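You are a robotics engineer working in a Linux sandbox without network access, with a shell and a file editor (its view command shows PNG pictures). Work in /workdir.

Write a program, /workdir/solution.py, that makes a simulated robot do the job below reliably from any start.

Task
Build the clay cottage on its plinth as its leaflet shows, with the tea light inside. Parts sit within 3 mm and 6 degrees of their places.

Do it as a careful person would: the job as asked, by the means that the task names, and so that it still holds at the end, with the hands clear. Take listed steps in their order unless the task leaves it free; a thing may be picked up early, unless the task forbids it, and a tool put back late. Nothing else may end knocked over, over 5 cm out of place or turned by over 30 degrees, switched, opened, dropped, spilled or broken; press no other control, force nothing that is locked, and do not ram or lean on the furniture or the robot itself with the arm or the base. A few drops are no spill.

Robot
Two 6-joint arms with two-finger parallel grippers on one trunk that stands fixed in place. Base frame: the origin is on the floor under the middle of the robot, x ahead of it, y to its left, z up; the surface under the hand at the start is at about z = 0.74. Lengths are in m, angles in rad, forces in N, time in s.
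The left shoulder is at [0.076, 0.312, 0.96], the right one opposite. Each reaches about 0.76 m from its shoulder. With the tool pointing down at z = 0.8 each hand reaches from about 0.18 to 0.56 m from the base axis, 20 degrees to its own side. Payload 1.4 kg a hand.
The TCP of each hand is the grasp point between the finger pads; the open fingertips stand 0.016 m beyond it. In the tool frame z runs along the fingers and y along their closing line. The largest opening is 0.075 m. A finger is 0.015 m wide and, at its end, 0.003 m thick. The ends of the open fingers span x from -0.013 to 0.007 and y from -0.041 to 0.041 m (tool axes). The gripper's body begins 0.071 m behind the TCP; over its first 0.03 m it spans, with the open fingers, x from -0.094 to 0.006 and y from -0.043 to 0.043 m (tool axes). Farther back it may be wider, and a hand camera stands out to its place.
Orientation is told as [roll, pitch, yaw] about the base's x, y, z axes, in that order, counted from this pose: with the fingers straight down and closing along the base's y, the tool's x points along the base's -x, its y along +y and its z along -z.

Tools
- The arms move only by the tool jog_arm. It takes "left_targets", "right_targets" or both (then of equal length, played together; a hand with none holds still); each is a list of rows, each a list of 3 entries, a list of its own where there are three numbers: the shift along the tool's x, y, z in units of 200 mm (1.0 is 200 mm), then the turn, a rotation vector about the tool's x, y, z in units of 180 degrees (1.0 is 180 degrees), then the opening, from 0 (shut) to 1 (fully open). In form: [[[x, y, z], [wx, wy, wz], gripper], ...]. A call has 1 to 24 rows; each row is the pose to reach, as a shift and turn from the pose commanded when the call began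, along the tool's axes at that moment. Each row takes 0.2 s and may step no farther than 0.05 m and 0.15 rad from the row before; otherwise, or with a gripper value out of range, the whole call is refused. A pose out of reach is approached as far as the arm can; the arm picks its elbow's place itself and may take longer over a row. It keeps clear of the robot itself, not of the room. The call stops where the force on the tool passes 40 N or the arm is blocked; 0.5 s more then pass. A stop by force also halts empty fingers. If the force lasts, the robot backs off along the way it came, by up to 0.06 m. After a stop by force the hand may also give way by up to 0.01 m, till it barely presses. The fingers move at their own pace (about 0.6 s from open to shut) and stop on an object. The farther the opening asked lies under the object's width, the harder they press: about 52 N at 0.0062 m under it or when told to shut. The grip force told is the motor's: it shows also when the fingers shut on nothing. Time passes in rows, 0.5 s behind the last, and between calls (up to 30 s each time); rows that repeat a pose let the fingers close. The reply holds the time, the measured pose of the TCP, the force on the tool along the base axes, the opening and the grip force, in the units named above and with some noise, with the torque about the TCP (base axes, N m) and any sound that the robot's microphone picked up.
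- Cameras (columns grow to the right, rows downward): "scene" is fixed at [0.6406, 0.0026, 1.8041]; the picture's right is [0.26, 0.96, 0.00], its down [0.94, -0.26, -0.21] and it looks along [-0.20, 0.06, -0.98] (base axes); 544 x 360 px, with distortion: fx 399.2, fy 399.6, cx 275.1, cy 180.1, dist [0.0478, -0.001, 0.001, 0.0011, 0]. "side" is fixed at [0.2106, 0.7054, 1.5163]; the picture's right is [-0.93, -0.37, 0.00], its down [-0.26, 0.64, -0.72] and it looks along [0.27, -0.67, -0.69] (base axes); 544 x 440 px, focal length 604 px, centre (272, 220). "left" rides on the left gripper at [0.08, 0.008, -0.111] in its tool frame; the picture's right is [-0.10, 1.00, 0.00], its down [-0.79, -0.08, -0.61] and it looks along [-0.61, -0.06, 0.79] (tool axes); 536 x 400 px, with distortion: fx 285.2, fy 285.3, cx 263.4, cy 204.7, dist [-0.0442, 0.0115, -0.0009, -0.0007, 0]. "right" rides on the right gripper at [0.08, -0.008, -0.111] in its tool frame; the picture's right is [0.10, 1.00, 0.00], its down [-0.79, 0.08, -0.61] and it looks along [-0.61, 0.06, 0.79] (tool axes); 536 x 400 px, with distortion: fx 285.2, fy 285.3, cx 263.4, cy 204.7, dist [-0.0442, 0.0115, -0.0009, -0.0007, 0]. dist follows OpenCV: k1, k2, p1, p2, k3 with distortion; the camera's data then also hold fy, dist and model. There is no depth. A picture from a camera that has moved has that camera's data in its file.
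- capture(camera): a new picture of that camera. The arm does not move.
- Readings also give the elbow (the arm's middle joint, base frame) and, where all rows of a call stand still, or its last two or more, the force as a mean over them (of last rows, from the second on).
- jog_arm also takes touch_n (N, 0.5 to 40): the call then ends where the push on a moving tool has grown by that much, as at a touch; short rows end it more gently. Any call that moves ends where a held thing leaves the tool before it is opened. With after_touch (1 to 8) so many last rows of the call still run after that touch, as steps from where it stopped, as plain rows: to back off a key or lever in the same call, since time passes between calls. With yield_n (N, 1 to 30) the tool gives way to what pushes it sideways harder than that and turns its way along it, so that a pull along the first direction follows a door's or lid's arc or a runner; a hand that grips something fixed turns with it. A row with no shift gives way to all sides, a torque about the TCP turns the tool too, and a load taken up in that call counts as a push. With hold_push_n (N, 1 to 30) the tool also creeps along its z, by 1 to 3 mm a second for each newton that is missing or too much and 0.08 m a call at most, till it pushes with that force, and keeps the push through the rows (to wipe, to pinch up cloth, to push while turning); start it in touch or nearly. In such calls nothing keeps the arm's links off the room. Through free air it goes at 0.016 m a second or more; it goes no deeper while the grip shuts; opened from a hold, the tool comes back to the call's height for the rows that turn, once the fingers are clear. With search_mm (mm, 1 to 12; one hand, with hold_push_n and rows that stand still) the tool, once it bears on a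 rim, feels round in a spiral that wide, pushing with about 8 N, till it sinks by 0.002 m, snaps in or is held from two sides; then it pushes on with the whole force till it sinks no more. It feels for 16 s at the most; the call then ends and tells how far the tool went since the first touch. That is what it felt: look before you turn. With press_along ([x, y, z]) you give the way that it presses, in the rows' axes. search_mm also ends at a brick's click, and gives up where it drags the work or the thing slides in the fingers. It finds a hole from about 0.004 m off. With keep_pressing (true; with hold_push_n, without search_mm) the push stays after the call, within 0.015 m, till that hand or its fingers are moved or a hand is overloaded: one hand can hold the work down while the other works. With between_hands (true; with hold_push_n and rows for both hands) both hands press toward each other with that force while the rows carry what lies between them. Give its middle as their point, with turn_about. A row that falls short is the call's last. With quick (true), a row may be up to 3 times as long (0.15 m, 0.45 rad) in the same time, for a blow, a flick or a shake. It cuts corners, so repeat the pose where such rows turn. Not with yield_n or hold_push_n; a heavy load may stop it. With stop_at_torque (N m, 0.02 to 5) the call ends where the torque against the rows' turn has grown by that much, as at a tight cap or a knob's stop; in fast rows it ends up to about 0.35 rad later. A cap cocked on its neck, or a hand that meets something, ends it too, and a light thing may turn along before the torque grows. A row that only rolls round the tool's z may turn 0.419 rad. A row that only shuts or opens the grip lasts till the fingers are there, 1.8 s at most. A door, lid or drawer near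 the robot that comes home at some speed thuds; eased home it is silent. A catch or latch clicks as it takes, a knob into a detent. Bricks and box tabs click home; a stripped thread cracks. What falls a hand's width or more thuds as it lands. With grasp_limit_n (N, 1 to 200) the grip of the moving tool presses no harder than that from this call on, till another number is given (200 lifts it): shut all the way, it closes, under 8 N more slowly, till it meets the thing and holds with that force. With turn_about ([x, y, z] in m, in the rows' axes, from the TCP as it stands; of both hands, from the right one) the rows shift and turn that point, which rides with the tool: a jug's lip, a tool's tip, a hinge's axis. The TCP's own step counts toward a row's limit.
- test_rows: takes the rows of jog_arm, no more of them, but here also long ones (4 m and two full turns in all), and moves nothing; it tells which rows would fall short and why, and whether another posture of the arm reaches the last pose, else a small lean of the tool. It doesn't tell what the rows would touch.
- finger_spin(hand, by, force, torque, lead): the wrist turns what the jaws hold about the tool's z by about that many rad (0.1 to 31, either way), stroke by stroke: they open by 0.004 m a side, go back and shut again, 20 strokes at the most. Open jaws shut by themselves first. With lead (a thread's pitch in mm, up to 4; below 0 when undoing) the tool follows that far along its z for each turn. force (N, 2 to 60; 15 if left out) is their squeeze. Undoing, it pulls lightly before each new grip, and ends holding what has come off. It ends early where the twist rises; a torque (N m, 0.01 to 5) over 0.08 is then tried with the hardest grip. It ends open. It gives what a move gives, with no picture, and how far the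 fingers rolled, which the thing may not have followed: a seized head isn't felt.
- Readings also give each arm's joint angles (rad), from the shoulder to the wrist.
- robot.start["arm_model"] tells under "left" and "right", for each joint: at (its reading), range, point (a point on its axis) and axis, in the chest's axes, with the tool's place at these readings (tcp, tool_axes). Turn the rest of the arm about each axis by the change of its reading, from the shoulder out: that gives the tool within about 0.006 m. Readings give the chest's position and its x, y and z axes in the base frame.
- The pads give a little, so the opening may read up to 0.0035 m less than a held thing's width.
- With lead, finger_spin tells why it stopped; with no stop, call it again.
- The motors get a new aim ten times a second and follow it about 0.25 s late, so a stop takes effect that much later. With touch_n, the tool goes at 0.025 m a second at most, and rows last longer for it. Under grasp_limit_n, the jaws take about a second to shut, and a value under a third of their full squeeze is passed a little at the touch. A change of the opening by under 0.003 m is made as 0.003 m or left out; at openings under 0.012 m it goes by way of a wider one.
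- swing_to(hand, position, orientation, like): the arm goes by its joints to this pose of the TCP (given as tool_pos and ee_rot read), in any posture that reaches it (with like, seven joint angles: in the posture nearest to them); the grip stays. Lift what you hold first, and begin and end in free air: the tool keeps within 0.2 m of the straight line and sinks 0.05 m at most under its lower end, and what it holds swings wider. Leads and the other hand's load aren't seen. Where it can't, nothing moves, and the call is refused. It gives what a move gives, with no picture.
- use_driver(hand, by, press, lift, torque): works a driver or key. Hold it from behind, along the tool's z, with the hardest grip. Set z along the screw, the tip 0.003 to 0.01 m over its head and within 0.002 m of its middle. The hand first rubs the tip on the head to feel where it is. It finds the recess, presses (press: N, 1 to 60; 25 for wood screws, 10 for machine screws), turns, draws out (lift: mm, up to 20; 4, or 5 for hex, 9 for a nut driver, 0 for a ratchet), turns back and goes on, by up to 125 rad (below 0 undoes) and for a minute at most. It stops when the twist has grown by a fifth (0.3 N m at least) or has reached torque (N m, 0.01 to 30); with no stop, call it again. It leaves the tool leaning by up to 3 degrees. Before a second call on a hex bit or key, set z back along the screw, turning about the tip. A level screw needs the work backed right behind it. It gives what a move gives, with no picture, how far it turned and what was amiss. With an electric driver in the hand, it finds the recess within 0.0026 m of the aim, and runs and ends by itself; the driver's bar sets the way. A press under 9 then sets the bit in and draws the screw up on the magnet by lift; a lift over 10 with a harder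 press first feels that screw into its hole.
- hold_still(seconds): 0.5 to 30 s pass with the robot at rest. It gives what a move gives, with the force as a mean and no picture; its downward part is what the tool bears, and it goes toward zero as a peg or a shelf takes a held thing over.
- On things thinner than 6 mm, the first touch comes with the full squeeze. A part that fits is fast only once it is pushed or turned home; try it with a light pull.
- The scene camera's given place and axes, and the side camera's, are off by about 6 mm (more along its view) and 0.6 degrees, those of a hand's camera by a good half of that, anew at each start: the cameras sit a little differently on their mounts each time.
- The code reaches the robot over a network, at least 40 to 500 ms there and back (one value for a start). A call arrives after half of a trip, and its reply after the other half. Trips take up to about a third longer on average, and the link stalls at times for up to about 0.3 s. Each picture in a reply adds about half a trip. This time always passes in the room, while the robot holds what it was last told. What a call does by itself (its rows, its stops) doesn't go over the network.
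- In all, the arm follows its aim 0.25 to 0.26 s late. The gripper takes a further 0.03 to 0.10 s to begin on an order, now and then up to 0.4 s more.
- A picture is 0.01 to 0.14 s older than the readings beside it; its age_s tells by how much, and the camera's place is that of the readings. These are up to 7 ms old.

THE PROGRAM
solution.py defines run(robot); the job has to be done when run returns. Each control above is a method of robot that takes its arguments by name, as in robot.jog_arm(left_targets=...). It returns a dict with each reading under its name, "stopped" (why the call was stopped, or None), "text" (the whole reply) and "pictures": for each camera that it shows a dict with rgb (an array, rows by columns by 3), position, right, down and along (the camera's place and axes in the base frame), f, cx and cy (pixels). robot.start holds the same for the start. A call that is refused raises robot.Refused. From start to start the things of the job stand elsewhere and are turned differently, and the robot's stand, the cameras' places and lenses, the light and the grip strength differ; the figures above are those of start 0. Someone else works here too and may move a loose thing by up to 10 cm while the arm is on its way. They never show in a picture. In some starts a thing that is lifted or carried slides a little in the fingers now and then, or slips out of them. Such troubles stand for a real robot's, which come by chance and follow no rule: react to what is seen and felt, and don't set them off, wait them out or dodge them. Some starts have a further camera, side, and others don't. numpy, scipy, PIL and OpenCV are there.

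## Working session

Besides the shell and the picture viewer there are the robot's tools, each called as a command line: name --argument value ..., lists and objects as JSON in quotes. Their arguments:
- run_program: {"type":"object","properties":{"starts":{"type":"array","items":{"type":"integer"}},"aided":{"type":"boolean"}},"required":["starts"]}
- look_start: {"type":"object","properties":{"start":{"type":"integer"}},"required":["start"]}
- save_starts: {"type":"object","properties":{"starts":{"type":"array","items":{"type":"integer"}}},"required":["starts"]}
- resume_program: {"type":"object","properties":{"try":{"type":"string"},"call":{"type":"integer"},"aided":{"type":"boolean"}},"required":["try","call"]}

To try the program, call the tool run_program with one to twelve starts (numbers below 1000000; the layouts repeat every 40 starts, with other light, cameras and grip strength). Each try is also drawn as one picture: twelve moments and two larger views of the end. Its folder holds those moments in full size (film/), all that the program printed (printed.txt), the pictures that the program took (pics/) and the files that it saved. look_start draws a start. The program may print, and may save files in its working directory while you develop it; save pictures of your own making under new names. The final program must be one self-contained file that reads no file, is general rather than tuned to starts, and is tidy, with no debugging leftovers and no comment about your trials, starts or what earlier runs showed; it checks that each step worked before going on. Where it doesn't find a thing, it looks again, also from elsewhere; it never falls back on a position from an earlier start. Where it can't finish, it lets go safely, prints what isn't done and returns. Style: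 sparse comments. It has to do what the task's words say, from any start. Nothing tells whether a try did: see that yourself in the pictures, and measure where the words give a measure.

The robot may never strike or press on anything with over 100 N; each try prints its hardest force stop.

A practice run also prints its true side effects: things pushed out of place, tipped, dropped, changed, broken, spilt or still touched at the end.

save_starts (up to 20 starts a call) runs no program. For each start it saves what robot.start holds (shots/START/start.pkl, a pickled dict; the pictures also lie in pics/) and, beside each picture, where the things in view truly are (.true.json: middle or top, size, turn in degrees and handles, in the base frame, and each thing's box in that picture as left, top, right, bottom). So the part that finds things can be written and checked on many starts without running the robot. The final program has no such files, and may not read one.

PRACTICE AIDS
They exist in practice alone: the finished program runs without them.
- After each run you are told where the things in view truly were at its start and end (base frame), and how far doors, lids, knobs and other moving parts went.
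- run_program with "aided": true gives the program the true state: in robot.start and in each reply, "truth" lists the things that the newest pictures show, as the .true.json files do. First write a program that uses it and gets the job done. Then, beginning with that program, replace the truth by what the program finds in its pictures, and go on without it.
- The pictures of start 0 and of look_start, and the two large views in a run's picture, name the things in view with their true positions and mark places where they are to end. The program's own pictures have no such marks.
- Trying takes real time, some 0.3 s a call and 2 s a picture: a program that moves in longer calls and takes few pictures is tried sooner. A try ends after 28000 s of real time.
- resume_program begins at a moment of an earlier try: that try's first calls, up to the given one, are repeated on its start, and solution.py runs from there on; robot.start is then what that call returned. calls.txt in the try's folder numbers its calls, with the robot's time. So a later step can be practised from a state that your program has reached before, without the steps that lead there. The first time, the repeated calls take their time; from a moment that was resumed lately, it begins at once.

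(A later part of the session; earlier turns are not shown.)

```bash
cd /workdir && for r in 144 156 140 122; do echo == $r; for n in $(grep -n "TROUBLE" runs/035_start$r/log.txt | cut -d: -f1); do sed -n "$((n-8)),$((n))p" runs/035_start$r/log.txt | cut -c1-200; echo; done; done
```

```text
== 144
 893   #155 L at[-27.5 24.7 65.1 4.9 -1.2 3.0]  PL:384/0.94/1.00 r1:355/0.79/0.93
 893   #156 R at[-29.3 26.1 64.4 4.9 -1.1 3.5] lag[1.5 3.5 1.1] PL:219/0.84/0.98 r1:252/0.95/0.95
 898   #157 L at[-3.2 -25.6 11.4 -3.6 0.5 -2.7]  PL:383/0.95/1.00 r1:296/0.85/0.94
 898   #158 R at[-3.7 -24.9 10.8 -3.6 0.6 -2.7] lag[-19.3 -10.2   1.8] PL:195/0.86/1.00 r1:259/0.96/0.95
 898 INSERT roof 1 5
 901   #159 L at[-8.7 -20.2 2.7 -2.8 0.3 -2.0]  PL:376/0.95/1.00 r1:285/0.84/0.91
 901   #160 R at[-8.4 -21.2 2.3 -2.9 0.5 -2.2] lag[-16.7 -11.8   0.2] PL:186/0.82/1.00 r1:265/0.95/0.95
 901   FEEL r1 0/1/0 seen (-8.4 -21.2 2.3 t0.5 l2.9) pl 0.0
 901 TROUBLE in insert the roof has missed its place

== 156
 215   SHUT tea [-0.1  0.9  0.3] [0.5 0.7 0.8]
 215   gripped 36.4 of 38.0
 219   #30 R  lag[ 1.3 -0.8 -3.1] PL:102/0.83/0.93 tea:72/0.82/1.00
 219 PLACE tea light in hand [-0.4 0.3 -0.1 0.2 -0.3 0.0] pitch -38
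 222   #31 L   PL:1005/0.92/1.00 tea:56/0.77/0.82 chi:142/0.43/0.44
 222   #32 R  lag[ 0.6  0.4 -1. ] PL:482/0.92/1.00 tea:71/0.79/0.99
 230   #33 L at[1.6 -0.4 20.1 0.3 -0.2 0.1]  PL:837/0.89/1.00 tea:60/0.89/0.97 chi:142/0.45/0.42
 230   #34 R at[1.9 -0.9 19.7 0.1 -0.5 0.3] lag[ 2.7 -1.5  2.8] PL:597/0.96/1.00 tea:71/0.82/0.99
 230 TROUBLE in place the tea light sits badly in the fingers

== 140
1403   gripped 17.8 of 18.5
1407   #238 R  lag[-1.5 -0.6 -1.7] PL:47/0.78/1.00 w2:130/0.36/0.71 chi:81/0.82/0.97
1407 PLACE chimney in hand [-0.6 0.4 0.1 0.5 0.2 -0.0] pitch 7
1419   #239 L at[-3.1 -2.4 40.6 0.1 -0.5 0.2] 
1419   #240 R at[-3.5 -3.6 40.8 -0.0 -0.4 0.4] lag[-2.4 -0.8  2.7] PL:168/0.99/1.00 chi:79/0.98/0.99
1438   #241 L at[-3.3 -3.5 40.9 -0.1 -0.3 0.4]  PL:397/0.80/1.00 w1:122/0.54/1.00 chi:29/0.68/1.00
1442   #242 L at[1.6 2.6 23.3 0.2 -0.3 0.4]  PL:399/0.81/1.00 chi:35/0.71/1.00
1442   #243 R at[2.2 1.3 23.0 0.2 -0.3 0.4]  PL:163/0.98/1.00 chi:80/0.96/0.99
1442 TROUBLE in place the ridge is not where it was

== 122
 485   SHUT w1 [-0.5  2.5  2.3] [ 0.4 -1.4 -0.4]
 485   gripped 7.2 of 8.0
 488   #79 L  lag[ 0.9  0.8 -3.4] PL:577/0.94/1.00 w1:110/0.71/1.00 MOVED w1[-1.7 -0.3 0.5 -0.1 0.3 0.4]
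 488 PLACE wall 1 in hand [-2.9 -0.3 -2.4 -0.1 0.5 0.4] pitch 30
 498   #80 R   PL:455/0.89/1.00 w1:256/0.77/0.95 MOVED w1[-2.1 0.1 2.7 -0.0 -1.5 -0.1]
 498   #81 L  lag[-0.4 -1.   1.8] PL:224/0.87/1.00 w1:97/0.86/0.99 MOVED w1[-1.0 0.2 1.3 0.1 -0.5 -0.1]
 502   #82 R at[0.4 3.3 76.8 0.7 0.2 -0.0]  PL:454/0.88/1.00 w1:223/0.83/1.00
 502   #83 L at[0.5 1.0 77.1 0.4 0.0 -0.1] lag[ 0.8 -1.   3. ] PL:219/0.91/1.00 w1:76/0.82/0.96
 502 TROUBLE in place the wall sits badly in the fingers

 972   final ridge [144.8 -108.9 -79.7 -0.1 -0.2 -16.3]
 972   final chimney [220.3 -49.7 -92.0 0.0 -0.1 3.6]
 972   final poplar [182.3 -53.7 -1.7 -0.2 0.2 3.6]
 972   final round tree [380.1 -2.6 -1.5 -0.2 -0.1 3.6]
 982   #175 L   PL:88/0.97/1.00 r2:378/0.68/0.90
 982 GRASP roof 2 right cost 1.1 pitch 7 [ 570. -307.  739.] take [ 3. -0. 25.]
 990   #176 R to[-16.2 -0.9 -97.7 7.4 -3.5 -0.7] lag[0.5 0.4 3. ] PL:269/1.00/1.00 r2:331/0.98/0.95
 993   #177 R to[-8.6 2.5 -46.8 0.0 -0.4 0.0] lag[-0.5  1.4  2.3] PL:250/0.99/1.00 r2:331/0.07/0.35
 993 TROUBLE in grasp the roof is not where it was
```

```bash
cd /workdir && ./mk.sh dev_live.py && wc -l solution.py src/*.py && ls && cat mk.sh && cat dev_live.py
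```

```text
  2549 solution.py
   172 src/a_base.py
   263 src/b_geo.py
   135 src/c_kit.py
   171 src/d_world.py
   402 src/e_view.py
   172 src/f_scene.py
   261 src/g_hand.py
   211 src/h_plan.py
   643 src/i_job.py
  4979 total
bundle.py
calib0.py
chain.py
chain2.py
chain3.py
chk.py
cmp.py
dev0.py
dev1.py
dev2.py
dev_live.py
ed.py
errs.py
exp
exp_arms.py
exp_body.py
exp_ctl.py
exp_fetch.py
exp_ins.py
exp_j4.py
exp_tree.py
faces.py
fit2.py
fitgrip.py
fitkin.py
fitpart.py
fitpl.py
fitsb.py
ins.py
kitpar.py
lay.py
lg.py
lock.py
mk.sh
mont.py
o1.txt
o2.txt
old
oracle.py
pics
plfit.pkl
pv.py
replay.py
runs
rv.py
sbfit.pkl
shots
solution.py
src
src_old1
src_old10
src_old2
src_old3
src_old4
src_old5
src_old6
src_old7
src_old8
src_old9
start0
step.py
summ.py
t.py
t2.py
tr.py
trees.py
v
yaws.py
#!/bin/bash
cd /workdir; cat src/[a-z]_*.py "$@" > solution.py; python3 -c "exec(open('solution.py').read())"


import pickle,time,traceback
np.set_printoptions(precision=1,suppress=True,linewidth=250)
_F=[None];_S=[];_N=[3];_T=[0];_TR=[None];_J=[None]
def say(*a):
    if _F[0] is None: _F[0]=open('log.txt','w')
    print('%4.0f'%_T[0],*a,file=_F[0],flush=True)
def mmdeg(T): return '[%s]'%' '.join('%.1f'%v for v in log(T)*[1e3,1e3,1e3,57.3,57.3,57.3])
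SHORT={'slotted board':'SB','peg board':'PB','plinth':'PL','tea light':'tea','doorway gable':'gD','window gable':'gW','wall 1':'w1','wall 2':'w2','roof 1':'r1','roof 2':'r2','round tree':'rnd','chimney':'chi','poplar':'pop','fence':'fen','ridge':'rid'}
def sn(b): return SHORT.get(b.name,b.name)
def near_place(w,p):
    pl=[w.plinth.T@a@S for a in PLACES[p.kind] for S in symmetry(p.kind)]
    E=min((inv(T)@p.T for T in pl),key=lambda E:norm(log(E)*[30,30,10,1,1,1]))
    return E
class _R:
    def __init__(s,r): s.r=r;s.start=r.start;s.Refused=r.Refused
    def capture(s,**k):
        r=s.r.capture(**k);_N[0]+=1;_TR[0]=r.get('truth');return r
    def __getattr__(s,n):
        def f(**k):
            try: r=getattr(s.r,n)(**k)
            except s.Refused as e: say('REFUSED',str(e)[:200]);raise
            _T[0]=r.get('t',_T[0]);s.last=r
            if r.get('stopped') or any(x in r['text'] for x in('reach','left the','slip','sound','heard','thud','click','crack')): say('TEXT',r.get('stopped'),[l for l in r['text'].splitlines() if not l.startswith(('left_','right_','chest','t:'))])
            return r
        return f
def _state(w):
    nm=lambda o:None if o is None else o.name if isinstance(o,Frame) else 'tool%d'%o.s
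    return dict(P=np.float32(w.filter.P),frames={o.name+str(k):(nm(o.parent),o.local) for k,o in enumerate(w.filter.owners) if isinstance(o,Frame)},
      tools=[{k:v for k,v in vars(h.tool).items() if k!='filter'} for h in w.hands],hands=[(h.opening,nm(h.held),getattr(h.camera,'cloth',None)) for h in w.hands],top=w.top)
_look=World.look
def look(w,hand=None,focus=()):
    st=_state(w);t0=time.process_time();before={b:(b.parent,b.local) for b in w.things.values() if b.known};v=_look(w,hand,focus)
    _S.append(dict(n=_N[0],side=hand.side if hand else 'scene',before=st,after={k:x for k,x in _state(w).items() if k!='P'},truth=_TR[0],focus=[getattr(b,'name',None) for b in focus]))
    j=_J[0];focus=[b for b in v.found if b is j.focus or b is j.focus.parent or b is w.plinth or (not v.found[b].good and v.found[b].edges>=100)]
    out=['%s:%d/%.2f/%.2f'%(sn(b),v.found[b].edges,v.found[b].fit,v.found[b].fill) for b in focus]
    for b,(par,loc) in before.items():
        d=log(inv(loc)@b.local)
        if norm(d[:3])>0.0015 or norm(d[3:])>0.035: out.append('MOVED %s%s'%(sn(b),mmdeg(inv(loc)@b.local)))
    p=j.focus;e=''
    if p.known and p.name in PARTS and w.plinth.known and norm(near_place(w,p)[:3,3])<0.1: e='at'+mmdeg(near_place(w,p))
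    elif p.known and j.plan and not j.plan.hand.held and hand is j.plan.hand: e='to'+mmdeg(inv(p.T@j.plan.take)@hand.T)
    f='lag%s'%(difference(hand.read_pose(),hand.order)[:3]*1e3) if j.plan and hand is j.plan.hand else ''
    say('  #%d'%_N[0],hand.side[0].upper() if hand else 'S',e,f,*out)
    return v
World.look=look
def _wrap(name,before=None,after=None):
    g=getattr(Job,name)
    def h(j,*a,**k):
        if before: before(j,*a)
        try: r=g(j,*a,**k)
        except Trouble as t:
            if not hasattr(t,'said'): t.said=1;say('TROUBLE in',name,t)
            raise
        if after: after(j,r,*a)
        return r
    setattr(Job,name,h)
def _pit(T): return round(np.arcsin(-T[2,0])*57.3)
def _grasp(j,p,plan,*a):
    j.focus,j.plan=p,plan;say('GRASP',p.name,plan.hand.side,'cost %.1f pitch %d'%(plan.cost,_pit(p.T@plan.take)),(p.T[:3,3]*1e3).round(),'take',(plan.take[:3,3]*1e3).round())
def _loc(j,t): j.focus,j.plan=t,None;say('LOCATE',t.name,t.known)
_wrap('grasp',_grasp,lambda j,r,p,plan,*a:say('  gripped %.1f of %.1f'%(plan.hand.opening*1e3,plan.width*1e3)))
_wrap('locate',_loc,lambda j,r,t:say('  found',t.name,(t.T[:3,3]*1e3).round(),round(heading(t.T)*57.3)))
_wrap('place',lambda j,p,plan:(setattr(j,'focus',p),setattr(j,'plan',plan),say('PLACE',p.name,'in hand',mmdeg(plan.take@p.local),'pitch',_pit(plan.base.T@plan.leave@plan.take))),lambda j,r,p,plan:say('DONE',p.name,mmdeg(near_place(j.world,p)),j.seated(p)))
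_wrap('slide',lambda j,t,by:say('SLIDE',t.name,(t.T[:2,3]*1e3).round(),round(heading(t.T)*57.3),'by',(by[:2]*1e3).round(),round(by[5]*57.3)))
_wrap('fetch',lambda j,p:(setattr(j,'focus',p),say('FETCH',p.name,(p.T[:3,3]*1e3).round())))
_wrap('nudge',lambda j,p:(setattr(j,'focus',p),say('NUDGE',p.name,(p.T[:3,3]*1e3).round(),round(heading(p.T)*57.3))))
_wrap('station',lambda j,p,plan:(setattr(j,'focus',p),setattr(j,'plan',None)))
_wrap('rest_plan',lambda j,p,*a:say('REST',p.name))
_wrap('relay_plan',lambda j,p,*a:say('RELAY',p.name))
_sg=Hand.set_grip;_go=Hand.go
def set_grip(h,o):
    j=_J[0];p=j.focus;T0=h.T;R=(p.T[:3,:3] if p.known else np.eye(3)).T;mid=[]
    def go(h,*a,**k): r=_go(h,*a,**k);mid.append(h.T);return r
    Hand.go=go
    try: _sg(h,o)
    finally: Hand.go=_go
    say('  SHUT' if o==0 else '  OPEN',sn(p),R@(mid[0]-T0)[:3,3]*1e3,R@(h.T-mid[0])[:3,3]*1e3)
Hand.set_grip=set_grip
_dr=Job.drag
def drag(j,h,t,by):
    _p=Hand.pressing;tr=[];T0=t.T
    def pr(h,T,p,f): tr.append('%.0f/%.1f/z%.1f'%(norm((t.T-T0)[:2,3])*1e3,norm(f[:2]),(h.T-T)[2,3]*1e3));return _p(h,T,p,f)
    Hand.pressing=pr
    try: _dr(j,h,t,by)
    finally: Hand.pressing=_p;say('  DRAG',*tr)
Job.drag=drag
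_wrap('insert',lambda j,p,plan,g:(say('INSERT',p.name,g.hover.z),setattr(j,'n0',_N[0])),lambda j,r,p,plan,g:say('IN',sn(p),g.hover.z,(_N[0]-j.n0)//4))
_wrap('straighten',lambda j,p,n:(setattr(j,'focus',p),setattr(j,'plan',None),say('STRAIGHTEN',p.name,mmdeg(near_place(j.world,p)))),lambda j,r,p,n:say('  straightened',r,mmdeg(near_place(j.world,p))))
_wrap('review',lambda j:(setattr(j,'plan',None),say('REVIEW')),lambda j,r:[say('  final',p.name,mmdeg(near_place(j.world,p))) for p in j.parts if p.known])
def _corner(j):
    p,plan,g,place,side=j.feel;E=inv(plan.base.T@plan.leave)@p.T;c=lead(p.kind,g.hover,side)[1];d=side.T@(app(E,c)-c)*1e3;r=side.T@log(E)[3:]*57.3*np.linalg.det(side)
    return '(%.1f %.1f %.1f t%.1f l%.1f)'%(*d,r[1],-r[0])
_fi=Job.feel_in
def feel_in(j,p,plan,g,place):
    sides=g.side;j.feel=(p,plan,g,place,sides);j.trail=[];P0=j.plinth.T
    try: _fi(j,p,plan,g,place)
    finally: say('  FEEL',sn(p),'%d/%d/%g'%(np.arctan2(sides[1,0],sides[0,0])*57.3,np.linalg.det(sides).round(),g.hover.tip+g.hover.lean),*j.trail,'seen',_corner(j) if p.known else '','pl %.1f'%(norm((j.plinth.T-P0)[:2,3])*1e3));j.feel=None
Job.feel_in=feel_in;Job.feel=None
_fo=Hand.follow
def follow(h,postures,step):
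    j=_J[0];log_=j.feel and step==0.004
    if log_ and not j.trail: j.trail.append(_corner(j))
    r=_fo(h,postures,step)
    if log_: j.trail.append(_corner(j))
    return r
Hand.follow=follow
_wrap('advance');_wrap('recover')
_init=Job.__init__
def init(j,robot): _init(j,robot);_J[0]=j;j.focus,j.plan=j.plinth,None
Job.__init__=init
_run=run
def run(robot):
    t0=time.time()
    try: _run(_R(robot))
    except Exception: say(traceback.format_exc());print(traceback.format_exc()[-300:])
    j=_J[0];say('END real %.0f cpu %.0f'%(time.time()-t0,time.process_time()),[p.name for p in j.parts if not j.seated(p)])
    pickle.dump(_S,open('log.pkl','wb'))
```

```bash
cd /workdir && cat src/i_job.py | head -n 520
```

```text
# ---------------------------------------------------------------- the job

PECKS, TRIES = 6, 18
GROUND = Block(None, np.eye(4))
COVERS = {'tea light': 'roof', 'doorway gable': 'roof', 'window gable': 'roof', 'wall': 'roof', 'roof': 'ridge', 'ridge': 'chimney'}


def landmarks(model, T, below=np.inf):
    points = model.points[model.points[:, 2] < below]
    return app(T, points[::1 + len(points) // 16])


class Job:
    def __init__(self, robot):
        self.world = World(robot)
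        self.hands, self.plinth = self.world.hands, self.world.plinth
        self.parts, self.boards = [self.world[name] for name in PARTS], [self.world[name] for name in STORE]
        self.slides, self.attempts, self.troubles = 0, collections.Counter(), collections.Counter()
        self.dragged = collections.defaultdict(lambda: np.zeros(6))

    def holder(self, part):
        return next((hand for hand in self.hands if hand.held is part), None)

    def riders(self, thing):
        return [part for part in self.parts if part.parent is thing]

    # ------------------------------------------------------------ finding

    def free_hands(self):
        return [hand for hand in self.hands if not hand.held]

    def look_at(self, points, focus, distance=0.24, steepness=50 * DEG, hands=None, **options):
        for _ in range(3):
            hand, T = viewpoint(self.world, hands or self.free_hands(), points, distance, steepness, **options)
            if hand and (norm(log(inv(hand.T) @ T)) < 1e-6 or hand.travel(T, FULL_OPENING)):
                return self.world.look(hand, focus)
            distance *= 1.15
        raise Trouble('no camera can be brought to see the place')

    def inspect(self, thing):
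        """Whether a close look shows the thing where it is thought to be."""
        across, ends_alike = np.zeros(3), thing.kind == 'roof' and thing.parent is None
        for side in -1, 1, -1:
            view = self.look_at(landmarks(thing.model, thing.T), [thing, thing.parent], 0.2 + thing.model.radius / 2, ignore=[thing],
                                across=across, towards=side * ends_alike * thing.T[:3, 0])
            if view.found[thing].absent or view.found[thing].good and (not ends_alike or self.world.face(view, thing)):
                return view.found[thing].good
            across = view.camera.T[:3, 2] * (2, 2, 0) * (not ends_alike)
        return view.found[thing].good

    def views_of_table(self):
        for hand in self.free_hands():
            hand.park()
        yield self.world.look()
        for x, y in itertools.product((0.38, 0.56), (0, 0.22, -0.22)):
            yield self.look_at(np.array([[x, y, TABLE + 0.03]]), [], 0.34, 65 * DEG)

    def locate(self, thing):
        """Makes sure where a thing is, searching the table if it isn't where it was."""
        if thing.known and self.inspect(thing):
            return
        if thing.parent:
            self.locate(thing.parent)
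            if self.inspect(thing):
                return
        thing.lose()
        for view in self.views_of_table():
            if self.world.spot(view, thing) and self.inspect(thing):
                return self.world.unclutter(thing)
            thing.local = None
        raise Trouble(f'the {thing.kind} is nowhere to be seen')

    def get_bearings(self, strict):
        """Finds everything, and lets each arm learn its errors by seeing the plinth from several postures."""
        world = self.world
        for hand in self.hands:
            hand.park()
        world.survey()
        if not self.plinth.known:
            self.locate(self.plinth)
        for hand in self.hands:
            across = np.zeros(3)
            for distance, steepness in (0.32, 65), (0.26, 50), (0.24, 60):
                points = landmarks(self.plinth.model, self.plinth.T)
                view = self.look_at(points, [self.plinth], distance, steepness * DEG, [hand], ignore=[self.plinth], across=across)
                if not view.found[self.plinth].good or strict and any(view.found[board].absent for board in self.boards):
                    raise Trouble(f'the {hand.side} camera does not see things where they were')
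                hand.tool.untried = False
                view.match([hand.body])
                across = view.camera.T[:3, 2] * (2, 2, 0)
            hand.park()
        for thing in world.things.values():
            if thing.parent is None and thing is not self.plinth:
                self.locate(thing)

    # ------------------------------------------------------------ planning

    def places(self, part):
        """The part's free places, each as the thing it rests on and the pose there."""
        if part.kind == 'chimney':
            return [(self.world['ridge'], ON_RIDGE)]
        twins = [other for other in self.parts if other.kind == part.kind and other is not part and other.known]
        return [(self.plinth, place) for place in PLACES[part.kind]
                if all(norm((self.plinth.T @ place - twin.T)[:3, 3]) > 0.012 for twin in twins)]

    def seated(self, part):
        """Whether the part is at one of its places, with something to spare: the less, the harder it is to do better."""
        if part.parent is not self.plinth:
            return False
        error, middle = inv(self.world.socket(part)) @ part.local, part.model.middle * (0, 0, 1)
        allowed = min(1.9 + 0.2 * self.attempts[part] + 0.4 * bool(self.covers(part)), 3) * MM
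        return norm(app(error, middle) - middle) < allowed and norm(log(error)[3:]) < 4.5 * DEG

    def covers(self, part):
        """The parts of a later step that rest on this one or shut it in."""
        return [other for other in self.riders(self.plinth) if other.kind == COVERS.get(part.kind)]

    def gables(self):
        return [part for part in self.riders(self.plinth) if 'gable' in part.kind]

    def holds(self, part):
        """A part in the hand has only the grasp that it is in."""
        hand = self.holder(part)
        return (inv(part.local)[None], np.array([hand.width]), np.zeros(1)) if hand else grasps(part.kind)

    def around(self, part):
        """The other bodies, with those that are seated taken as standing just right."""
        return [Block(body.model, self.plinth.T @ self.world.socket(body)) if body in self.parts and self.seated(body) else body
                for body in self.world.bodies() if body is not part]

    def stand(self, part, T=None, gap=TAKE_GAP, stroke=STROKE):
        return Stand(self.hands, part.kind, part.T if T is None else T, self.around(part), gap, stroke, self.holds(part))

    def takes(self, part):
        if self.holder(part):
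            return np.array([[[0 if hand.held is part else np.inf]] for hand in self.hands])
        return self.stand(part).costs()

    def direct_plan(self, part, noise=0.0):
        takes = self.takes(part)
        plans = [best_plan(self.world, takes, self.stand(part, base.T @ place, LEAVE_GAP, stroke_of(part.kind)), base, noise)
                 for base, place in self.places(part)]
        return min(plans, key=lambda plan: plan.cost)

    def clear_for(self, thing, T, margin, ignore=(), extra=()):
        """Whether a thing would stand on the table at that pose without touching anything."""
        group = [thing, *self.riders(thing)]
        crowd, sides = self.world.crowd([*group, *ignore], extra), ConvexHull(self.world.top).equations
        crowd.floor = 0
        overhang = (app(T, thing.model.verts)[:, :2] @ sides[:, :2].T + sides[:, 2]).max()
        return overhang < 0.01 and crowd.room([Block(body.model, T @ inv(thing.T) @ body.T) for body in group]) > margin - thing.model.fuzz

    def relay_plan(self, part, reserved=()):
        """A move to a free spot on the table, best one from which the part can be taken to its place."""
        bodies = self.around(part)
        stand = functools.partial(Stand, self.hands, part.kind)
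        leaves = np.min([stand(base.T @ place, bodies, LEAVE_GAP, stroke_of(part.kind)).costs().min(2) for base, place in self.places(part)], 0)
        leaves += grasps(part.kind)[2]
        rest = pose((0, 0, TABLE - part.model.verts[:, 2].min()))
        takes, holds = self.takes(part), self.holds(part)
        arriving, leaving = stand(rest, [], TAKE_GAP, holds=holds), stand(rest, [], TAKE_GAP)
        spots = []
        for x, y, yaw in self.world.rng.uniform((0.24, -0.34, -np.pi), (0.58, 0.34, np.pi), (400, 3)):
            move = pose((x, y, 0), rz(yaw))
            onward = min((leaving.costs(move).min(2) + leaves).min(), 2 * HOPELESS)
            spots.append(((takes.min(2) + arriving.costs(move).min(2) + arriving.base_costs).min() + onward + norm(part.T[:2, 3] - (x, y)), move @ rest))
        best = np.inf, None
        for cost, T in sorted(spots, key=cheapness):
            if cost < best[0] and self.clear_for(part, T, 0.03, extra=reserved):
                plan = best_plan(self.world, takes, self.stand(part, T), GROUND)
                cost = plan.cost + min((stand(T, bodies, TAKE_GAP).costs().min(2) + leaves).min(), 2 * HOPELESS)
                best = min(best, (cost, plan), key=cheapness)
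        if best[0] > 2 * HOPELESS and not (best[1] and (reserved or self.holder(part))):
            raise Trouble(f'no grasp brings the {part.kind} to its place')
        return best[1]

    def rest_plan(self, part):
        """A move that leaves a part safe for later: back in the peg board if it belongs there, else on the table."""
        board, slot = self.world['peg board'], STORE['peg board'].get(part.name)
        if slot is not None:
            target = self.stand(part, board.T @ raised(slot, -0.008 - slot[2, 3]), LEAVE_GAP)
            if (plan := best_plan(self.world, self.takes(part), target, board)).cost < HOPELESS:
                return plan
        return self.relay_plan(part)

    def effort(self, part):
        """How hard the part is to bring to its place, as a function of how its board or the plinth is moved."""
        source = self.stand(part)
        free = PLACES[part.kind] if part.kind == 'chimney' else [place for _, place in self.places(part)]
        place = free[-part.name.endswith('2')]
        bodies = [self.plinth] + [Block(MODELS[kind], self.plinth.T @ other) for kind, other in finished_before(part.kind) if other is not place]
        target = Stand(self.hands, part.kind, self.plinth.T @ place, bodies, LEAVE_GAP, stroke_of(part.kind))
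        takes, leaves = source.costs().min(2), target.costs().min(2)
        if part.parent is None:
            takes = takes.clip(max=2.5)
        elif np.isinf(takes.min()):
            takes = 1 + source.costs(pose(0.2 * (shoulder(np.sign(part.T[1, 3])) - part.T[:3, 3]) * (1, 1, 0))).min(2)

        def cost(thing, move):
            total = takes + target.costs(move).min(2) if thing is self.plinth else source.costs(move).min(2) + leaves
            return min((total + source.base_costs).min(), 2 * HOPELESS)
        return cost

    def efforts(self, thing):
        """The costs of all parts that are still to come from a board or to the plinth, as a function of its pose."""
        parts = [part for part in self.parts if part.known and not self.seated(part) and not self.holder(part)]
        efforts = [self.effort(part) for part in parts if thing in (self.plinth, part.parent)]
        return lambda T: np.array([0] + [effort(thing, T @ inv(thing.T)) for effort in efforts])

    def bring_near(self, thing, anyway=False):
        """Slides the plinth or a board to where the arms manage its parts better, loose parts making way. Returns whether it did."""
        rng, efforts, is_plinth = self.world.rng, self.efforts(thing), thing is self.plinth
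        now = efforts(thing.T)
        if now.max() < AWKWARD and not anyway:
            return False
        loose = [part for part in self.riders(None) if part.known and self.takes(part).min() < AWKWARD]
        inward = np.r_[(0.36, 0 if is_plinth else 0.3 * np.sign(thing.T[1, 3])) - thing.T[:2, 3], 0, 0, 0, 0]
        options = [(np.inf if anyway else now.sum() + now.max() - 1.5, np.zeros(6), [], [])]
        for k in range(400):
            scatter = rng.normal(0, spread(45, 30 * is_plinth) * LEVEL)
            by = scatter + inward * rng.uniform(0, 1) if k < 280 else 0.3 * scatter + min(options, key=cheapness)[1]
            way = [Block(thing.model, moved(thing.T, by * share)) for share in (1, 0.75, 0.5, 0.25)]
            clear = all(self.clear_for(thing, block.T, margin, loose) for block, margin in zip(way, (0.014, 0.01, 0.007, 0.003)))
            if clear and norm(by[:3]) > 0.03 * anyway:
                costs, blocking = efforts(way[0].T), [part for part in loose if Crowd(way, 0).room([part]) < 0.02]
                trouble = (12 if is_plinth else 25) * norm(by[:3]) + 1.5 * abs(by[5]) + 3 * len(blocking)
                options.append((costs.sum() + costs.max() + trouble, by, way, blocking))
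        for cost, by, way, blocking in sorted(options, key=cheapness)[:20]:
            if cost < options[0][0] and self.handle_for(thing, by):
                for part in blocking:
                    self.carry(part, self.relay_plan(part, way))
                return self.slide(thing, by)
        return False

    def make_room(self, part):
        """Slides a board or the plinth away from a loose part that it hems in. Returns whether that would help."""
        options = []
        for thing in self.plinth, *self.boards:
            group = [thing, *self.riders(thing)]
            for angle, length in itertools.product(range(0, 360, 30), (0.025, 0.045)):
                by = np.r_[rz(angle * DEG) @ (length, 0, 0), 0, 0, 0]
                if norm((thing.T - part.T)[:2, 3]) < 0.25 and self.clear_for(thing, moved(thing.T, by), 0.005):
                    bodies = [Block(body.model, moved(body.T, by)) if body in group else body for body in self.world.bodies() if body is not part]
                    options.append((Stand(self.hands, part.kind, part.T, bodies, TAKE_GAP).costs().min() + 10 * length, thing, by))
        return any(self.slide(thing, by) for cost, thing, by in sorted(options, key=cheapness) if cost < HOPELESS)

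    def put_back(self, board):
        """Slides a board that is empty back to about where it stood. Returns whether it did."""
        dragged = self.dragged[board]
        if self.riders(board) or norm(dragged[:3]) < 0.036 and abs(dragged[5]) < 18 * DEG:
            return False
        self.locate(board)
        rests = sorted(self.world.rng.normal(0, spread(14, 5) * LEVEL, (80, 6)), key=lambda rest: norm(rest - 0.15 * dragged))
        ways = [rest - dragged for rest in rests if norm(rest[:3]) < 0.03]
        return any(all(self.clear_for(board, moved(board.T, by * share), 0.003) for share in (1, 0.5)) and self.slide(board, by) for by in ways)

    # ------------------------------------------------------------ handling

    def approach(self, hand, thing, take, opening):
        """Comes down on a thing by eye, to a pose in its frame. From high up it may lie outside the picture."""
< truncated lines 263-267 >
...ound = self.world.look(hand, [thing, thing.parent]).found
            if found[thing].absent or (height or found[thing].edges > 40) and not (found[thing].good or found[thing.parent].good):
                raise Trouble(f'the {thing.kind} is not where it was')

    def grasp(self, part, plan, gap=TAKE_GAP):
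        hand = plan.hand
        self.approach(hand, part, plan.take, plan.width + gap)
        for _ in range(3):
            hand.lower(part.T @ plan.take, 0.008)
            self.world.look(hand, [part])
            if (error := norm(log(inv(part.T @ plan.take) @ hand.T)[:3])) < 0.002:
                break
        if error > 0.006:
            raise Trouble(f'the {hand.side} hand does not get round the {part.kind}')
        hand.set_grip(0)
        if not -0.005 < hand.opening - plan.width < max(0.003, gap - 0.01):
            self.release(hand, plan.width, part)
            raise Trouble(f'the fingers missed the {part.kind}')

    def release(self, hand, width, part):
        """Takes the strain off, opens as wide as there is room for, and leaves upwards."""
        crowd = Crowd([body for body in self.world.bodies() if body is not part and body.model.mats[0] not in (LAWN, WOOD)], 0)
        gaps = [gap for gap in (0.012, 0.016, 0.022) if part in self.parts
                and crowd.room([block for h in (0, 0.02) for block in hand_shape(raised(hand.T, h), width + gap)]) > 0.003]
        hand.set_grip(max(width, hand.opening) + max(gaps, default=LEAVE_GAP))
        hand.withdraw()

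    def handle_for(self, thing, by):
        """How to hold a thing to slide it so: a loose part by any hold, a base by free grooves or by a part that stands in it."""
        move, options = moved(thing.T, by) @ inv(thing.T), []
        for handle in [thing] + [part for part in self.riders(thing) if thing is not self.plinth or part.kind in PLATES]:
            if thing in self.parts:
                stand = Stand(self.hands, thing.kind, thing.T, self.around(thing), 2 * TAKE_GAP, holds=scant_holds(thing.kind))
            else:
                stand = self.stand(handle, gap=0.006 if handle is thing else TAKE_GAP)
            total = stand.costs() + stand.costs(move) + stand.base_costs[:, None]
            total += 0 if handle is thing else 15 * norm(handle.local[:2, 3]) + (handle.kind in ROUND)
            h, g, k = np.unravel_index(total.argmin(), total.shape)
            options.append((Plan(total[h, g, k], self.hands[h], stand.widths[g], stand.turns[k] @ stand.G[g], None, None), handle, stand.gap))
        return min((option for option in options if np.isfinite(option[0].cost)), key=lambda option: option[0].cost, default=None)

    def drag(self, hand, thing, by):
        """Moves a held thing over the table in short steps, each with the force that it has shown to need."""
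        start, in_hand, weights = thing.T, inv(hand.T) @ thing.T, np.array([1, 1, 0, 0, 0, 0.08])
        length, done, force = norm(by * weights), 0, 2.5
        for _ in range(12 + int(length / 0.01)):
            share = min(done + 0.012 / length, 1)
            aim = moved(start, by * share)
            hand.follow([hand.pressing(aim @ inv(in_hand), aim[:3, 3], force * by[:3] / length - (0, 0, 1.5))], 0.008)
            felt = difference(hand.T @ in_hand, start) * LEVEL
            thing.put(None, moved(start, felt), spread((3, 3, 0.5), (0.1, 0.1, 3)))
            done = (felt * weights) @ (by * weights) / length ** 2
            if (1 - done) * length < 0.005:
                return
            force = np.clip(force + 120 * (share - done) * length, 0, 10)

    def slide(self, thing, by):
        """Drags a thing over the table. Returns whether a grasp allowed it."""
        if not (hold := self.handle_for(thing, by)):
            return False
        plan, handle, gap = hold
        self.world.other(plan.hand).park()
        self.grasp(handle, plan, gap)
        before = thing.T
        try:
            self.drag(plan.hand, thing, by)
        finally:
            self.dragged[thing] += difference(thing.T, before) * LEVEL
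            self.release(plan.hand, plan.width, handle)
        felt = thing.T
        self.locate(thing)
        self.dragged[thing] += difference(thing.T, felt) * LEVEL
        return True

    def fetch(self, part):
        """Drags a part that no grasp can lift to where one can. Returns whether it did."""
        options = []
        for angle, length in itertools.product(range(0, 360, 30), (0.05, 0.09)):
            by = np.r_[rz(angle * DEG) @ (length, 0, 0), 0, 0, 0]
            there = moved(part.T, by)
            if self.clear_for(part, there, 0.012) and self.clear_for(part, moved(part.T, by / 2), 0.004):
                reach = min(norm(there[:2, 3] - shoulder(hand.s)[:2]) for hand in self.hands)
                options.append((min(self.stand(part, there).costs().min(), 5) + 10 * abs(reach - 0.4), by))
        return any(self.slide(part, by) for _, by in sorted(options, key=cheapness))

    def nudge(self, part):
        """Sweeps aside the near corner of a roof that is beyond any hold, so that its end turns to the arm. Returns whether it could."""
        hand = min(self.hands, key=lambda hand: norm(part.T[:2, 3] - shoulder(hand.s)[:2]))
        outward = pose(part.T[:3, 3], rz(np.arctan2(*(part.T[:3, 3] - shoulder(hand.s))[1::-1])))
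        x, y, _ = min(app(inv(outward) @ part.T, part.model.verts) / MM, key=cheapness)
        fingertip = tool_pose((0, 0, 0), pitch=50 * DEG) @ spot(-6, 0, -14.3)
        way = np.array([outward @ spot(x + 12, y + np.sign(y) * aside, 2) @ fingertip for aside in (32, -30)])
        clear = Crowd(self.around(part), 0).room([block for T in way for block in hand_shape(T, 0)]) > 0.002
        if part.kind != 'roof' or not clear or np.isinf(strain(hand, way, STROKE).max()):
            return False
        start, end = inv(part.T) @ way
        self.world.other(hand).park()
        self.approach(hand, part, start, 0)
        hand.lower(part.T @ start, 0.008)
        hand.follow([hand.pressing(T, T[:3, 3], np.array([0, 0, -0.7])) for T in (part.T @ start, part.T @ end)], 0.005)
        part.loosen(spread((8, 8, 0.5), (0.1, 0.1, 15)))
        hand.withdraw()
        self.locate(part)
        return True

    def supports(self, plan):
        """What may shift under a part that is being put in."""
        return [self.plinth] + [board for board in self.boards if board is plan.base]

    def station(self, part, plan):
        """Sets the other hand to watch the part's foot where it is to go, clear of the arm that carries it."""
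        hand, leave = plan.hand, plan.base.T @ plan.leave
        poses = [raised(T, height) for T in (leave, part.T) for height in (0, 0.04, 0.08)]
        poses += [leave @ lead(part.kind, way.hover, way.side)[0] for gate in self.gates(part, plan) for way in self.ways(part, plan, gate)]
        busy = [block for T in poses for block in arm_shape(hand.s, solve_joints(hand.s, T @ plan.take), plan.width + TAKE_GAP)]
        across = (leave @ plan.take @ hand.camera.local)[:3, 2] * (1.5, 1.5, 0)
        try:
            view = self.look_at(landmarks(part.model, raised(leave, 0.008), 0.025), self.supports(plan), 0.24, 30 * DEG,
                                [self.world.other(hand)], ignore=[part], busy=busy, across=across)
        except Trouble:
            self.world.other(hand).park()
            return
        if view.found[plan.base].absent:
            raise Trouble(f'the {plan.base.kind} is not where it was')

    def pick(self, part, plan):
        hand = plan.hand
        self.grasp(part, plan)
        offset = log(inv(hand.T) @ part.T @ plan.take) * (1, 0, 1, 0, 1, 0)
        part.put(hand.tool, exp(offset) @ inv(plan.take), spread((1, 0.3, 1), (0.6, 1.5, 0.6)))
        hand.held, hand.width = part, plan.width
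        hand.withdraw()
        self.world.look(hand)

    def gates(self, part, plan):
        return [ONTO_TABLE] if plan.base is GROUND else GATES[part.kind]

    def ways(self, part, plan, gate):
        """The forms of a gate that the arm can reach, those that leave most room for the part and for the hand first."""
        leave, take, options = plan.base.T @ plan.leave, inv(part.local) if self.holder(part) else plan.take, []
        crowd = Crowd([body for body in self.around(part) if body is not plan.base], 0)
        square = rz(np.arctan2(-take[0, 1], take[1, 1]) * (part.kind in ROUND))
        for share, a, b in itertools.product((1, 0.5, 0), (1, -1) if gate.hover.tip else (1,), (1, -1) if gate.hover.lean else (1,)):
            way = eased(gate, share)._replace(side=square @ np.diag([a, b, 1]))
            poses = np.array([leave @ lead(part.kind, move, way.side)[0] for move in [way.hover] + [stage[-1] for stage in way.stages[:3]]])
            postures, spares = plan.hand.tool.solve(poses @ take)
            spare = min(spares.min(), 10 * (plan.hand.trunk_room(postures, plan.width) - 0.006))
            if spare > 0.02:
                room = crowd.room([block for T in poses @ take for block in hand_shape(T, plan.width)])
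                beside = crowd.room([Block(part.model, T) for T in poses])
                inward = 'gable' in part.kind and b * (inv(plan.leave) @ PLACES['tea light'][0])[1, 3] > 0
                cramped = np.exp(-room / 0.002) + 2 * np.exp(-spare / 0.06)
                options.append((cramped - 100 * min(beside, 0.003) + 0.5 * inward + 3 * (1 - share), way))
        options.sort(key=cheapness)
        return [way for cost, way in options[:2] if cost < options[0][0] + 0.3]

    def watch(self, plan, *focus):
        views = [self.world.look(hand, [*self.supports(plan), *focus]) for hand in (self.world.other(plan.hand), plan.hand)]
        if all(view.found[plan.base].absent for view in views) or plan.base in self.parts and not self.seated(plan.base):
            raise Trouble(f'the {plan.base.kind} is not where it was')
        return views

    def feel_in(self, part, plan, gate, place):
        """One go at a gate, which is given up as soon as the part's leading corner is held up or strays."""
        hand = plan.hand

        def posture(move):
            offset, corner, force = lead(part.kind, move, gate.side)
            goal = plan.base.T @ place
            return hand.pressing(goal @ offset @ inv(part.local), app(goal @ offset, corner), goal[:3, :3] @ force)

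        def miss(move):
            offset, corner, _ = lead(part.kind, move, gate.side)
            return app(inv(plan.base.T @ place) @ part.T, corner) - app(offset, corner)

        hand.lower(plan.base.T @ place @ lead(part.kind, gate.hover, gate.side)[0] @ inv(part.local), 0.008)
        self.watch(plan)
        if norm(miss(gate.hover)[:2]) > 0.007:
            return
        for stage in [[gate.hover] + gate.stages[0]] + gate.stages[1:]:
            whole = hand.follow([posture(move) for move in stage], 0.004)
            gap = miss(stage[-1])
            if not whole or gap[2] > 0.003 or norm(gap[:2]) > 0.006 and gap[2] > (gate.through + 1 - stage[-1].z) * MM:
                break
        hand.go(hand.T, step=0.008)
        part.loosen(PUSHED / 2)
        hand.tool.loosen(0.7)
        self.watch(plan)

    def insert(self, part, plan, gate):
        """Leads the held part through a gate, trying anew wherever it catches."""
        hand, aside = plan.hand, np.eye(4)
        for peck in range(PECKS):
            if not (ways := self.ways(part, plan, gate)):
                break
            self.feel_in(part, plan, ways[peck % len(ways)], plan.leave @ aside)
            offset = inv(plan.base.T @ plan.leave) @ part.T
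            heights = app(offset, sole(part.kind))[:, 2]
            if norm(offset[:2, 3]) > 0.013:
                raise Trouble(f'the {part.kind} has missed its place')
            if heights.max() > gate.through * MM:
                aside = exp(self.world.rng.normal(0, spread(0.6, 0.4) * LEVEL) * (peck > 0))
            elif abs(offset[1, 3]) > gate.play * MM:
                aside = aside @ pose((0, -0.7 * offset[1, 3], 0))
            else:
                return
            hand.go(raised(hand.T, max((gate.hover.z + 2) * MM - heights.min(), 0)), step=0.008)
        if ways:
            hand.go(plan.base.T @ plan.leave @ pose((0, 0, stroke_of(part.kind))) @ inv(part.local), step=0.008)
        raise Trouble(f'the {part.kind} does not go into its place')

    def place(self, part, plan):
        """Brings the held part to a pose on a base, lets go, and sees that it stays there."""
        hand, base, gates = plan.hand, plan.base, self.gates(part, plan)
        entry = plan.leave @ spot(0, 0, gates[0].hover.z + 11)
        expected = base.T @ entry
        hand.reach(hand.over(expected @ inv(part.local), 0.006))
        watched, own = (view.found for view in self.watch(plan))
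        if not (watched[part].good or watched[base].good and own[base].good):
            self.station(part, plan)
        if norm((base.T @ entry - expected)[:2, 3]) > 0.01:
            hand.reach(hand.over(base.T @ entry @ inv(part.local), 0.006))
        hand.lower(base.T @ entry @ inv(part.local))
        self.watch(plan)
        if Crowd(self.around(part)).room(hand_shape(base.T @ plan.leave @ inv(part.local), hand.opening)) < -0.001:
            raise Trouble(f'the {part.kind} sits badly in the fingers')
        for gate in gates:
            self.insert(part, plan, gate)
        part.hand_to(None if base is GROUND else base.root, spread(0.7, 1))
        self.attempts[part] += part.parent is self.plinth
        if part.parent and part.kind not in ('roof', 'ridge'):
            self.world.seat(part)
        hand.held = None
        self.release(hand, hand.width, part)
        if not any(view.found[part].good for view in self.watch(plan, part, *self.gables())):
            self.locate(part)

    def straighten(self, part, noise):
        """Pinches a part that leans or has slid in its place and sets it right. Returns whether it was such a part, and in reach."""
        socket = self.world.socket(part)
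        off = (inv(socket) @ part.local)[:3, 3]
        if part.kind in ('tea light', 'chimney') or abs(off[2]) > 0.002 or norm(off) > (0.003 if part.kind in PLATES else 0.005):
            return False
        target = self.stand(part, self.plinth.T @ socket, LEAVE_GAP)
        total = self.takes(part) + target.costs() + target.base_costs[:, None] + self.world.rng.uniform(0, noise, target.closeness.shape)
        h, g, k = np.unravel_index(total.argmin(), total.shape)
        if np.isinf(total[h, g, k]):
            return False
        hand, plan = self.hands[h], Plan(total[h, g, k], self.hands[h], target.widths[g], target.turns[k] @ target.G[g], None, None)
        self.grasp(part, plan)
        right, in_hand = self.plinth.T @ socket, inv(hand.T) @ part.T
        force = np.array([0, 0, -1.5])
        for _ in range(4):
            hand.follow([hand.pressing(right @ inv(in_hand), right[:3, 3], force)], 0.004)
```

```bash
cd /workdir && sed -n 518,643p src/i_job.py; sed -n 260,270p src/i_job.py
```

```text
        force = np.array([0, 0, -1.5])
        for _ in range(4):
            hand.follow([hand.pressing(right @ inv(in_hand), right[:3, 3], force)], 0.004)
            short = (right - hand.T @ in_hand)[:3, 3] * (1, 1, 0)
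            if part.kind not in ('roof', 'ridge') or norm(short) < 0.0008:
                break
            force += 250 * short
        self.world.seat(part)
        part.loosen(spread(1, 0.5) * (part.kind in ('roof', 'ridge')))
        self.attempts[part] += 1
        self.release(hand, plan.width, part)
        self.locate(part)
        return True

    def carry(self, part, plan):
        self.station(part, plan)
        if not self.holder(part):
            self.pick(part, plan)
        self.place(part, plan)

    # ------------------------------------------------------------ the whole

    def advance(self, part, noise):
        """Takes the next step that brings a part to its place."""
        if part.parent is self.plinth:
            self.locate(part)
            if self.seated(part) or part.parent is self.plinth and self.straighten(part, noise):
                return
            if self.covers(part):
                while self.covers(part):
                    part = self.covers(part)[0]
                return self.carry(part, self.rest_plan(part))
        if len(self.riders(self.plinth)) < 2 and not self.holder(part) and self.slides < 3 and self.bring_near(self.plinth):
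            self.slides += 1
            return
        plan = self.direct_plan(part, noise)
        if part.parent in self.boards and plan.cost > AWKWARD + noise and self.bring_near(part.parent):
            return
        if plan.cost > HOPELESS + noise:
            stuck = np.isinf(self.takes(part).min())
            if stuck and not part.parent and (self.make_room(part) or self.fetch(part) or self.nudge(part)):
                return
            hemmed_in = noise > 1 and (not stuck or norm(part.T[:2, 3] - self.plinth.T[:2, 3]) < 0.25)
            if not self.holder(part) and (part.parent or hemmed_in) and self.bring_near(self.plinth, hemmed_in):
                return
            plan = self.relay_plan(part)
        self.carry(part, plan)

    def next_part(self):
        """Of the first step that isn't finished, the part in the hand, or else the nearest that gives no trouble."""
        for step in STEPS:
            if parts := [self.world[name] for name in step if not self.seated(self.world[name])]:
                return min(parts, key=lambda part: (not self.holder(part), self.troubles[part] // 3, part.T[0, 3] if part.known else 0))

    def recover(self, part):
        for hand in self.hands:
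            if self.world.crowd([hand.held]).room(hand_shape(hand.T, hand.opening)) < 0.02:
                hand.withdraw()
        for hand in self.free_hands():
            hand.park()
        for thing in self.plinth, *(gable for gable in self.gables() if not self.covers(gable)):
            self.locate(thing)
        if not self.holder(part):
            self.locate(part)

    def review(self):
        """Looks at the cottage from all round, and searches for any part that doesn't show where it should."""
        riders, views = self.riders(self.plinth), []
        outside = [part for part in riders if part.kind not in ('tea light', 'wall') or not self.covers(part)]
        for part in outside:
            part.loosen(spread((0.3, 1, 0.3), 0.3) if part.kind in ('roof', 'ridge') else spread(0.3, 0.7))
        for angle in 45, 135, 225, 315:
            points = app(self.plinth.T, np.array([[0, 12, 40], [60, 0, 20], [-60, 0, 20]]) * MM)
            views.append(self.look_at(points, [self.plinth, *outside], 0.27, 40 * DEG, ignore=riders, towards=self.plinth.T[:3, :3] @ rz(angle * DEG)[0]))
        for part in outside:
            if any(view.found[part].absent for view in views) and not any(view.found[part].good for view in views):
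                self.locate(part)

    def build(self):
        tries, troubles = collections.Counter(), self.troubles
        troubled, reviewed = False, set()
        while (part := self.next_part()) or None not in reviewed:
            tries[part] += not troubled
            if tries[part] + troubles[part] > TRIES:
                return
            stage, held = part and part.kind, next((hand.held for hand in self.hands if hand.held), None)
            try:
                if troubled or part and not part.known:
                    self.recover(part or self.plinth)
                    troubled = False
                elif held and (held is not part or troubles[part] % 2 == 0):
                    self.carry(held, self.rest_plan(held))
                elif stage in {None, *COVERS.values()} - reviewed and not held:
                    if troubles[part] > 3 or not any(map(self.put_back, self.boards)):
                        self.review()
                        reviewed.add(stage)
                else:
                    reviewed.discard(None)
                    self.advance(part, 0.4 * troubles[part])
            except Trouble as trouble:
                print(f'Trying again: {trouble}.')
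                troubles[part] += 1
                troubled = True

    def finish(self):
        """Sets down whatever is still held, takes the hands away and reports."""
        for planner, hand in itertools.product((self.rest_plan, self.relay_plan, self.relay_plan), self.hands):
            with contextlib.suppress(Trouble):
                if hand.held:
                    self.carry(hand.held, planner(hand.held))
                hand.park()
        missing = [part.name for part in self.parts if not self.seated(part)]
        print('Not in place: ' + ', '.join(missing) + '.' if missing else 'The cottage is built.')


def run(robot):
    job = Job(robot)
    for attempt in range(5):
        try:
            job.get_bearings(strict=attempt < 2)
        except Trouble as trouble:
            print(f'Looking again: {trouble}.')
        else:
            job.build()
            break
    job.finish()

    def approach(self, hand, thing, take, opening):
        """Comes down on a thing by eye, to a pose in its frame. From high up it may lie outside the picture."""
        hand.reach(hand.over(thing.T @ take, STROKE), opening)
        for height in None, STROKE, 0.022:
            if height:
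                hand.lower(raised(thing.T @ take, height))
            found = self.world.look(hand, [thing, thing.parent]).found
            if found[thing].absent or (height or found[thing].edges > 40) and not (found[thing].good or found[thing.parent].good):
                raise Trouble(f'the {thing.kind} is not where it was')
```

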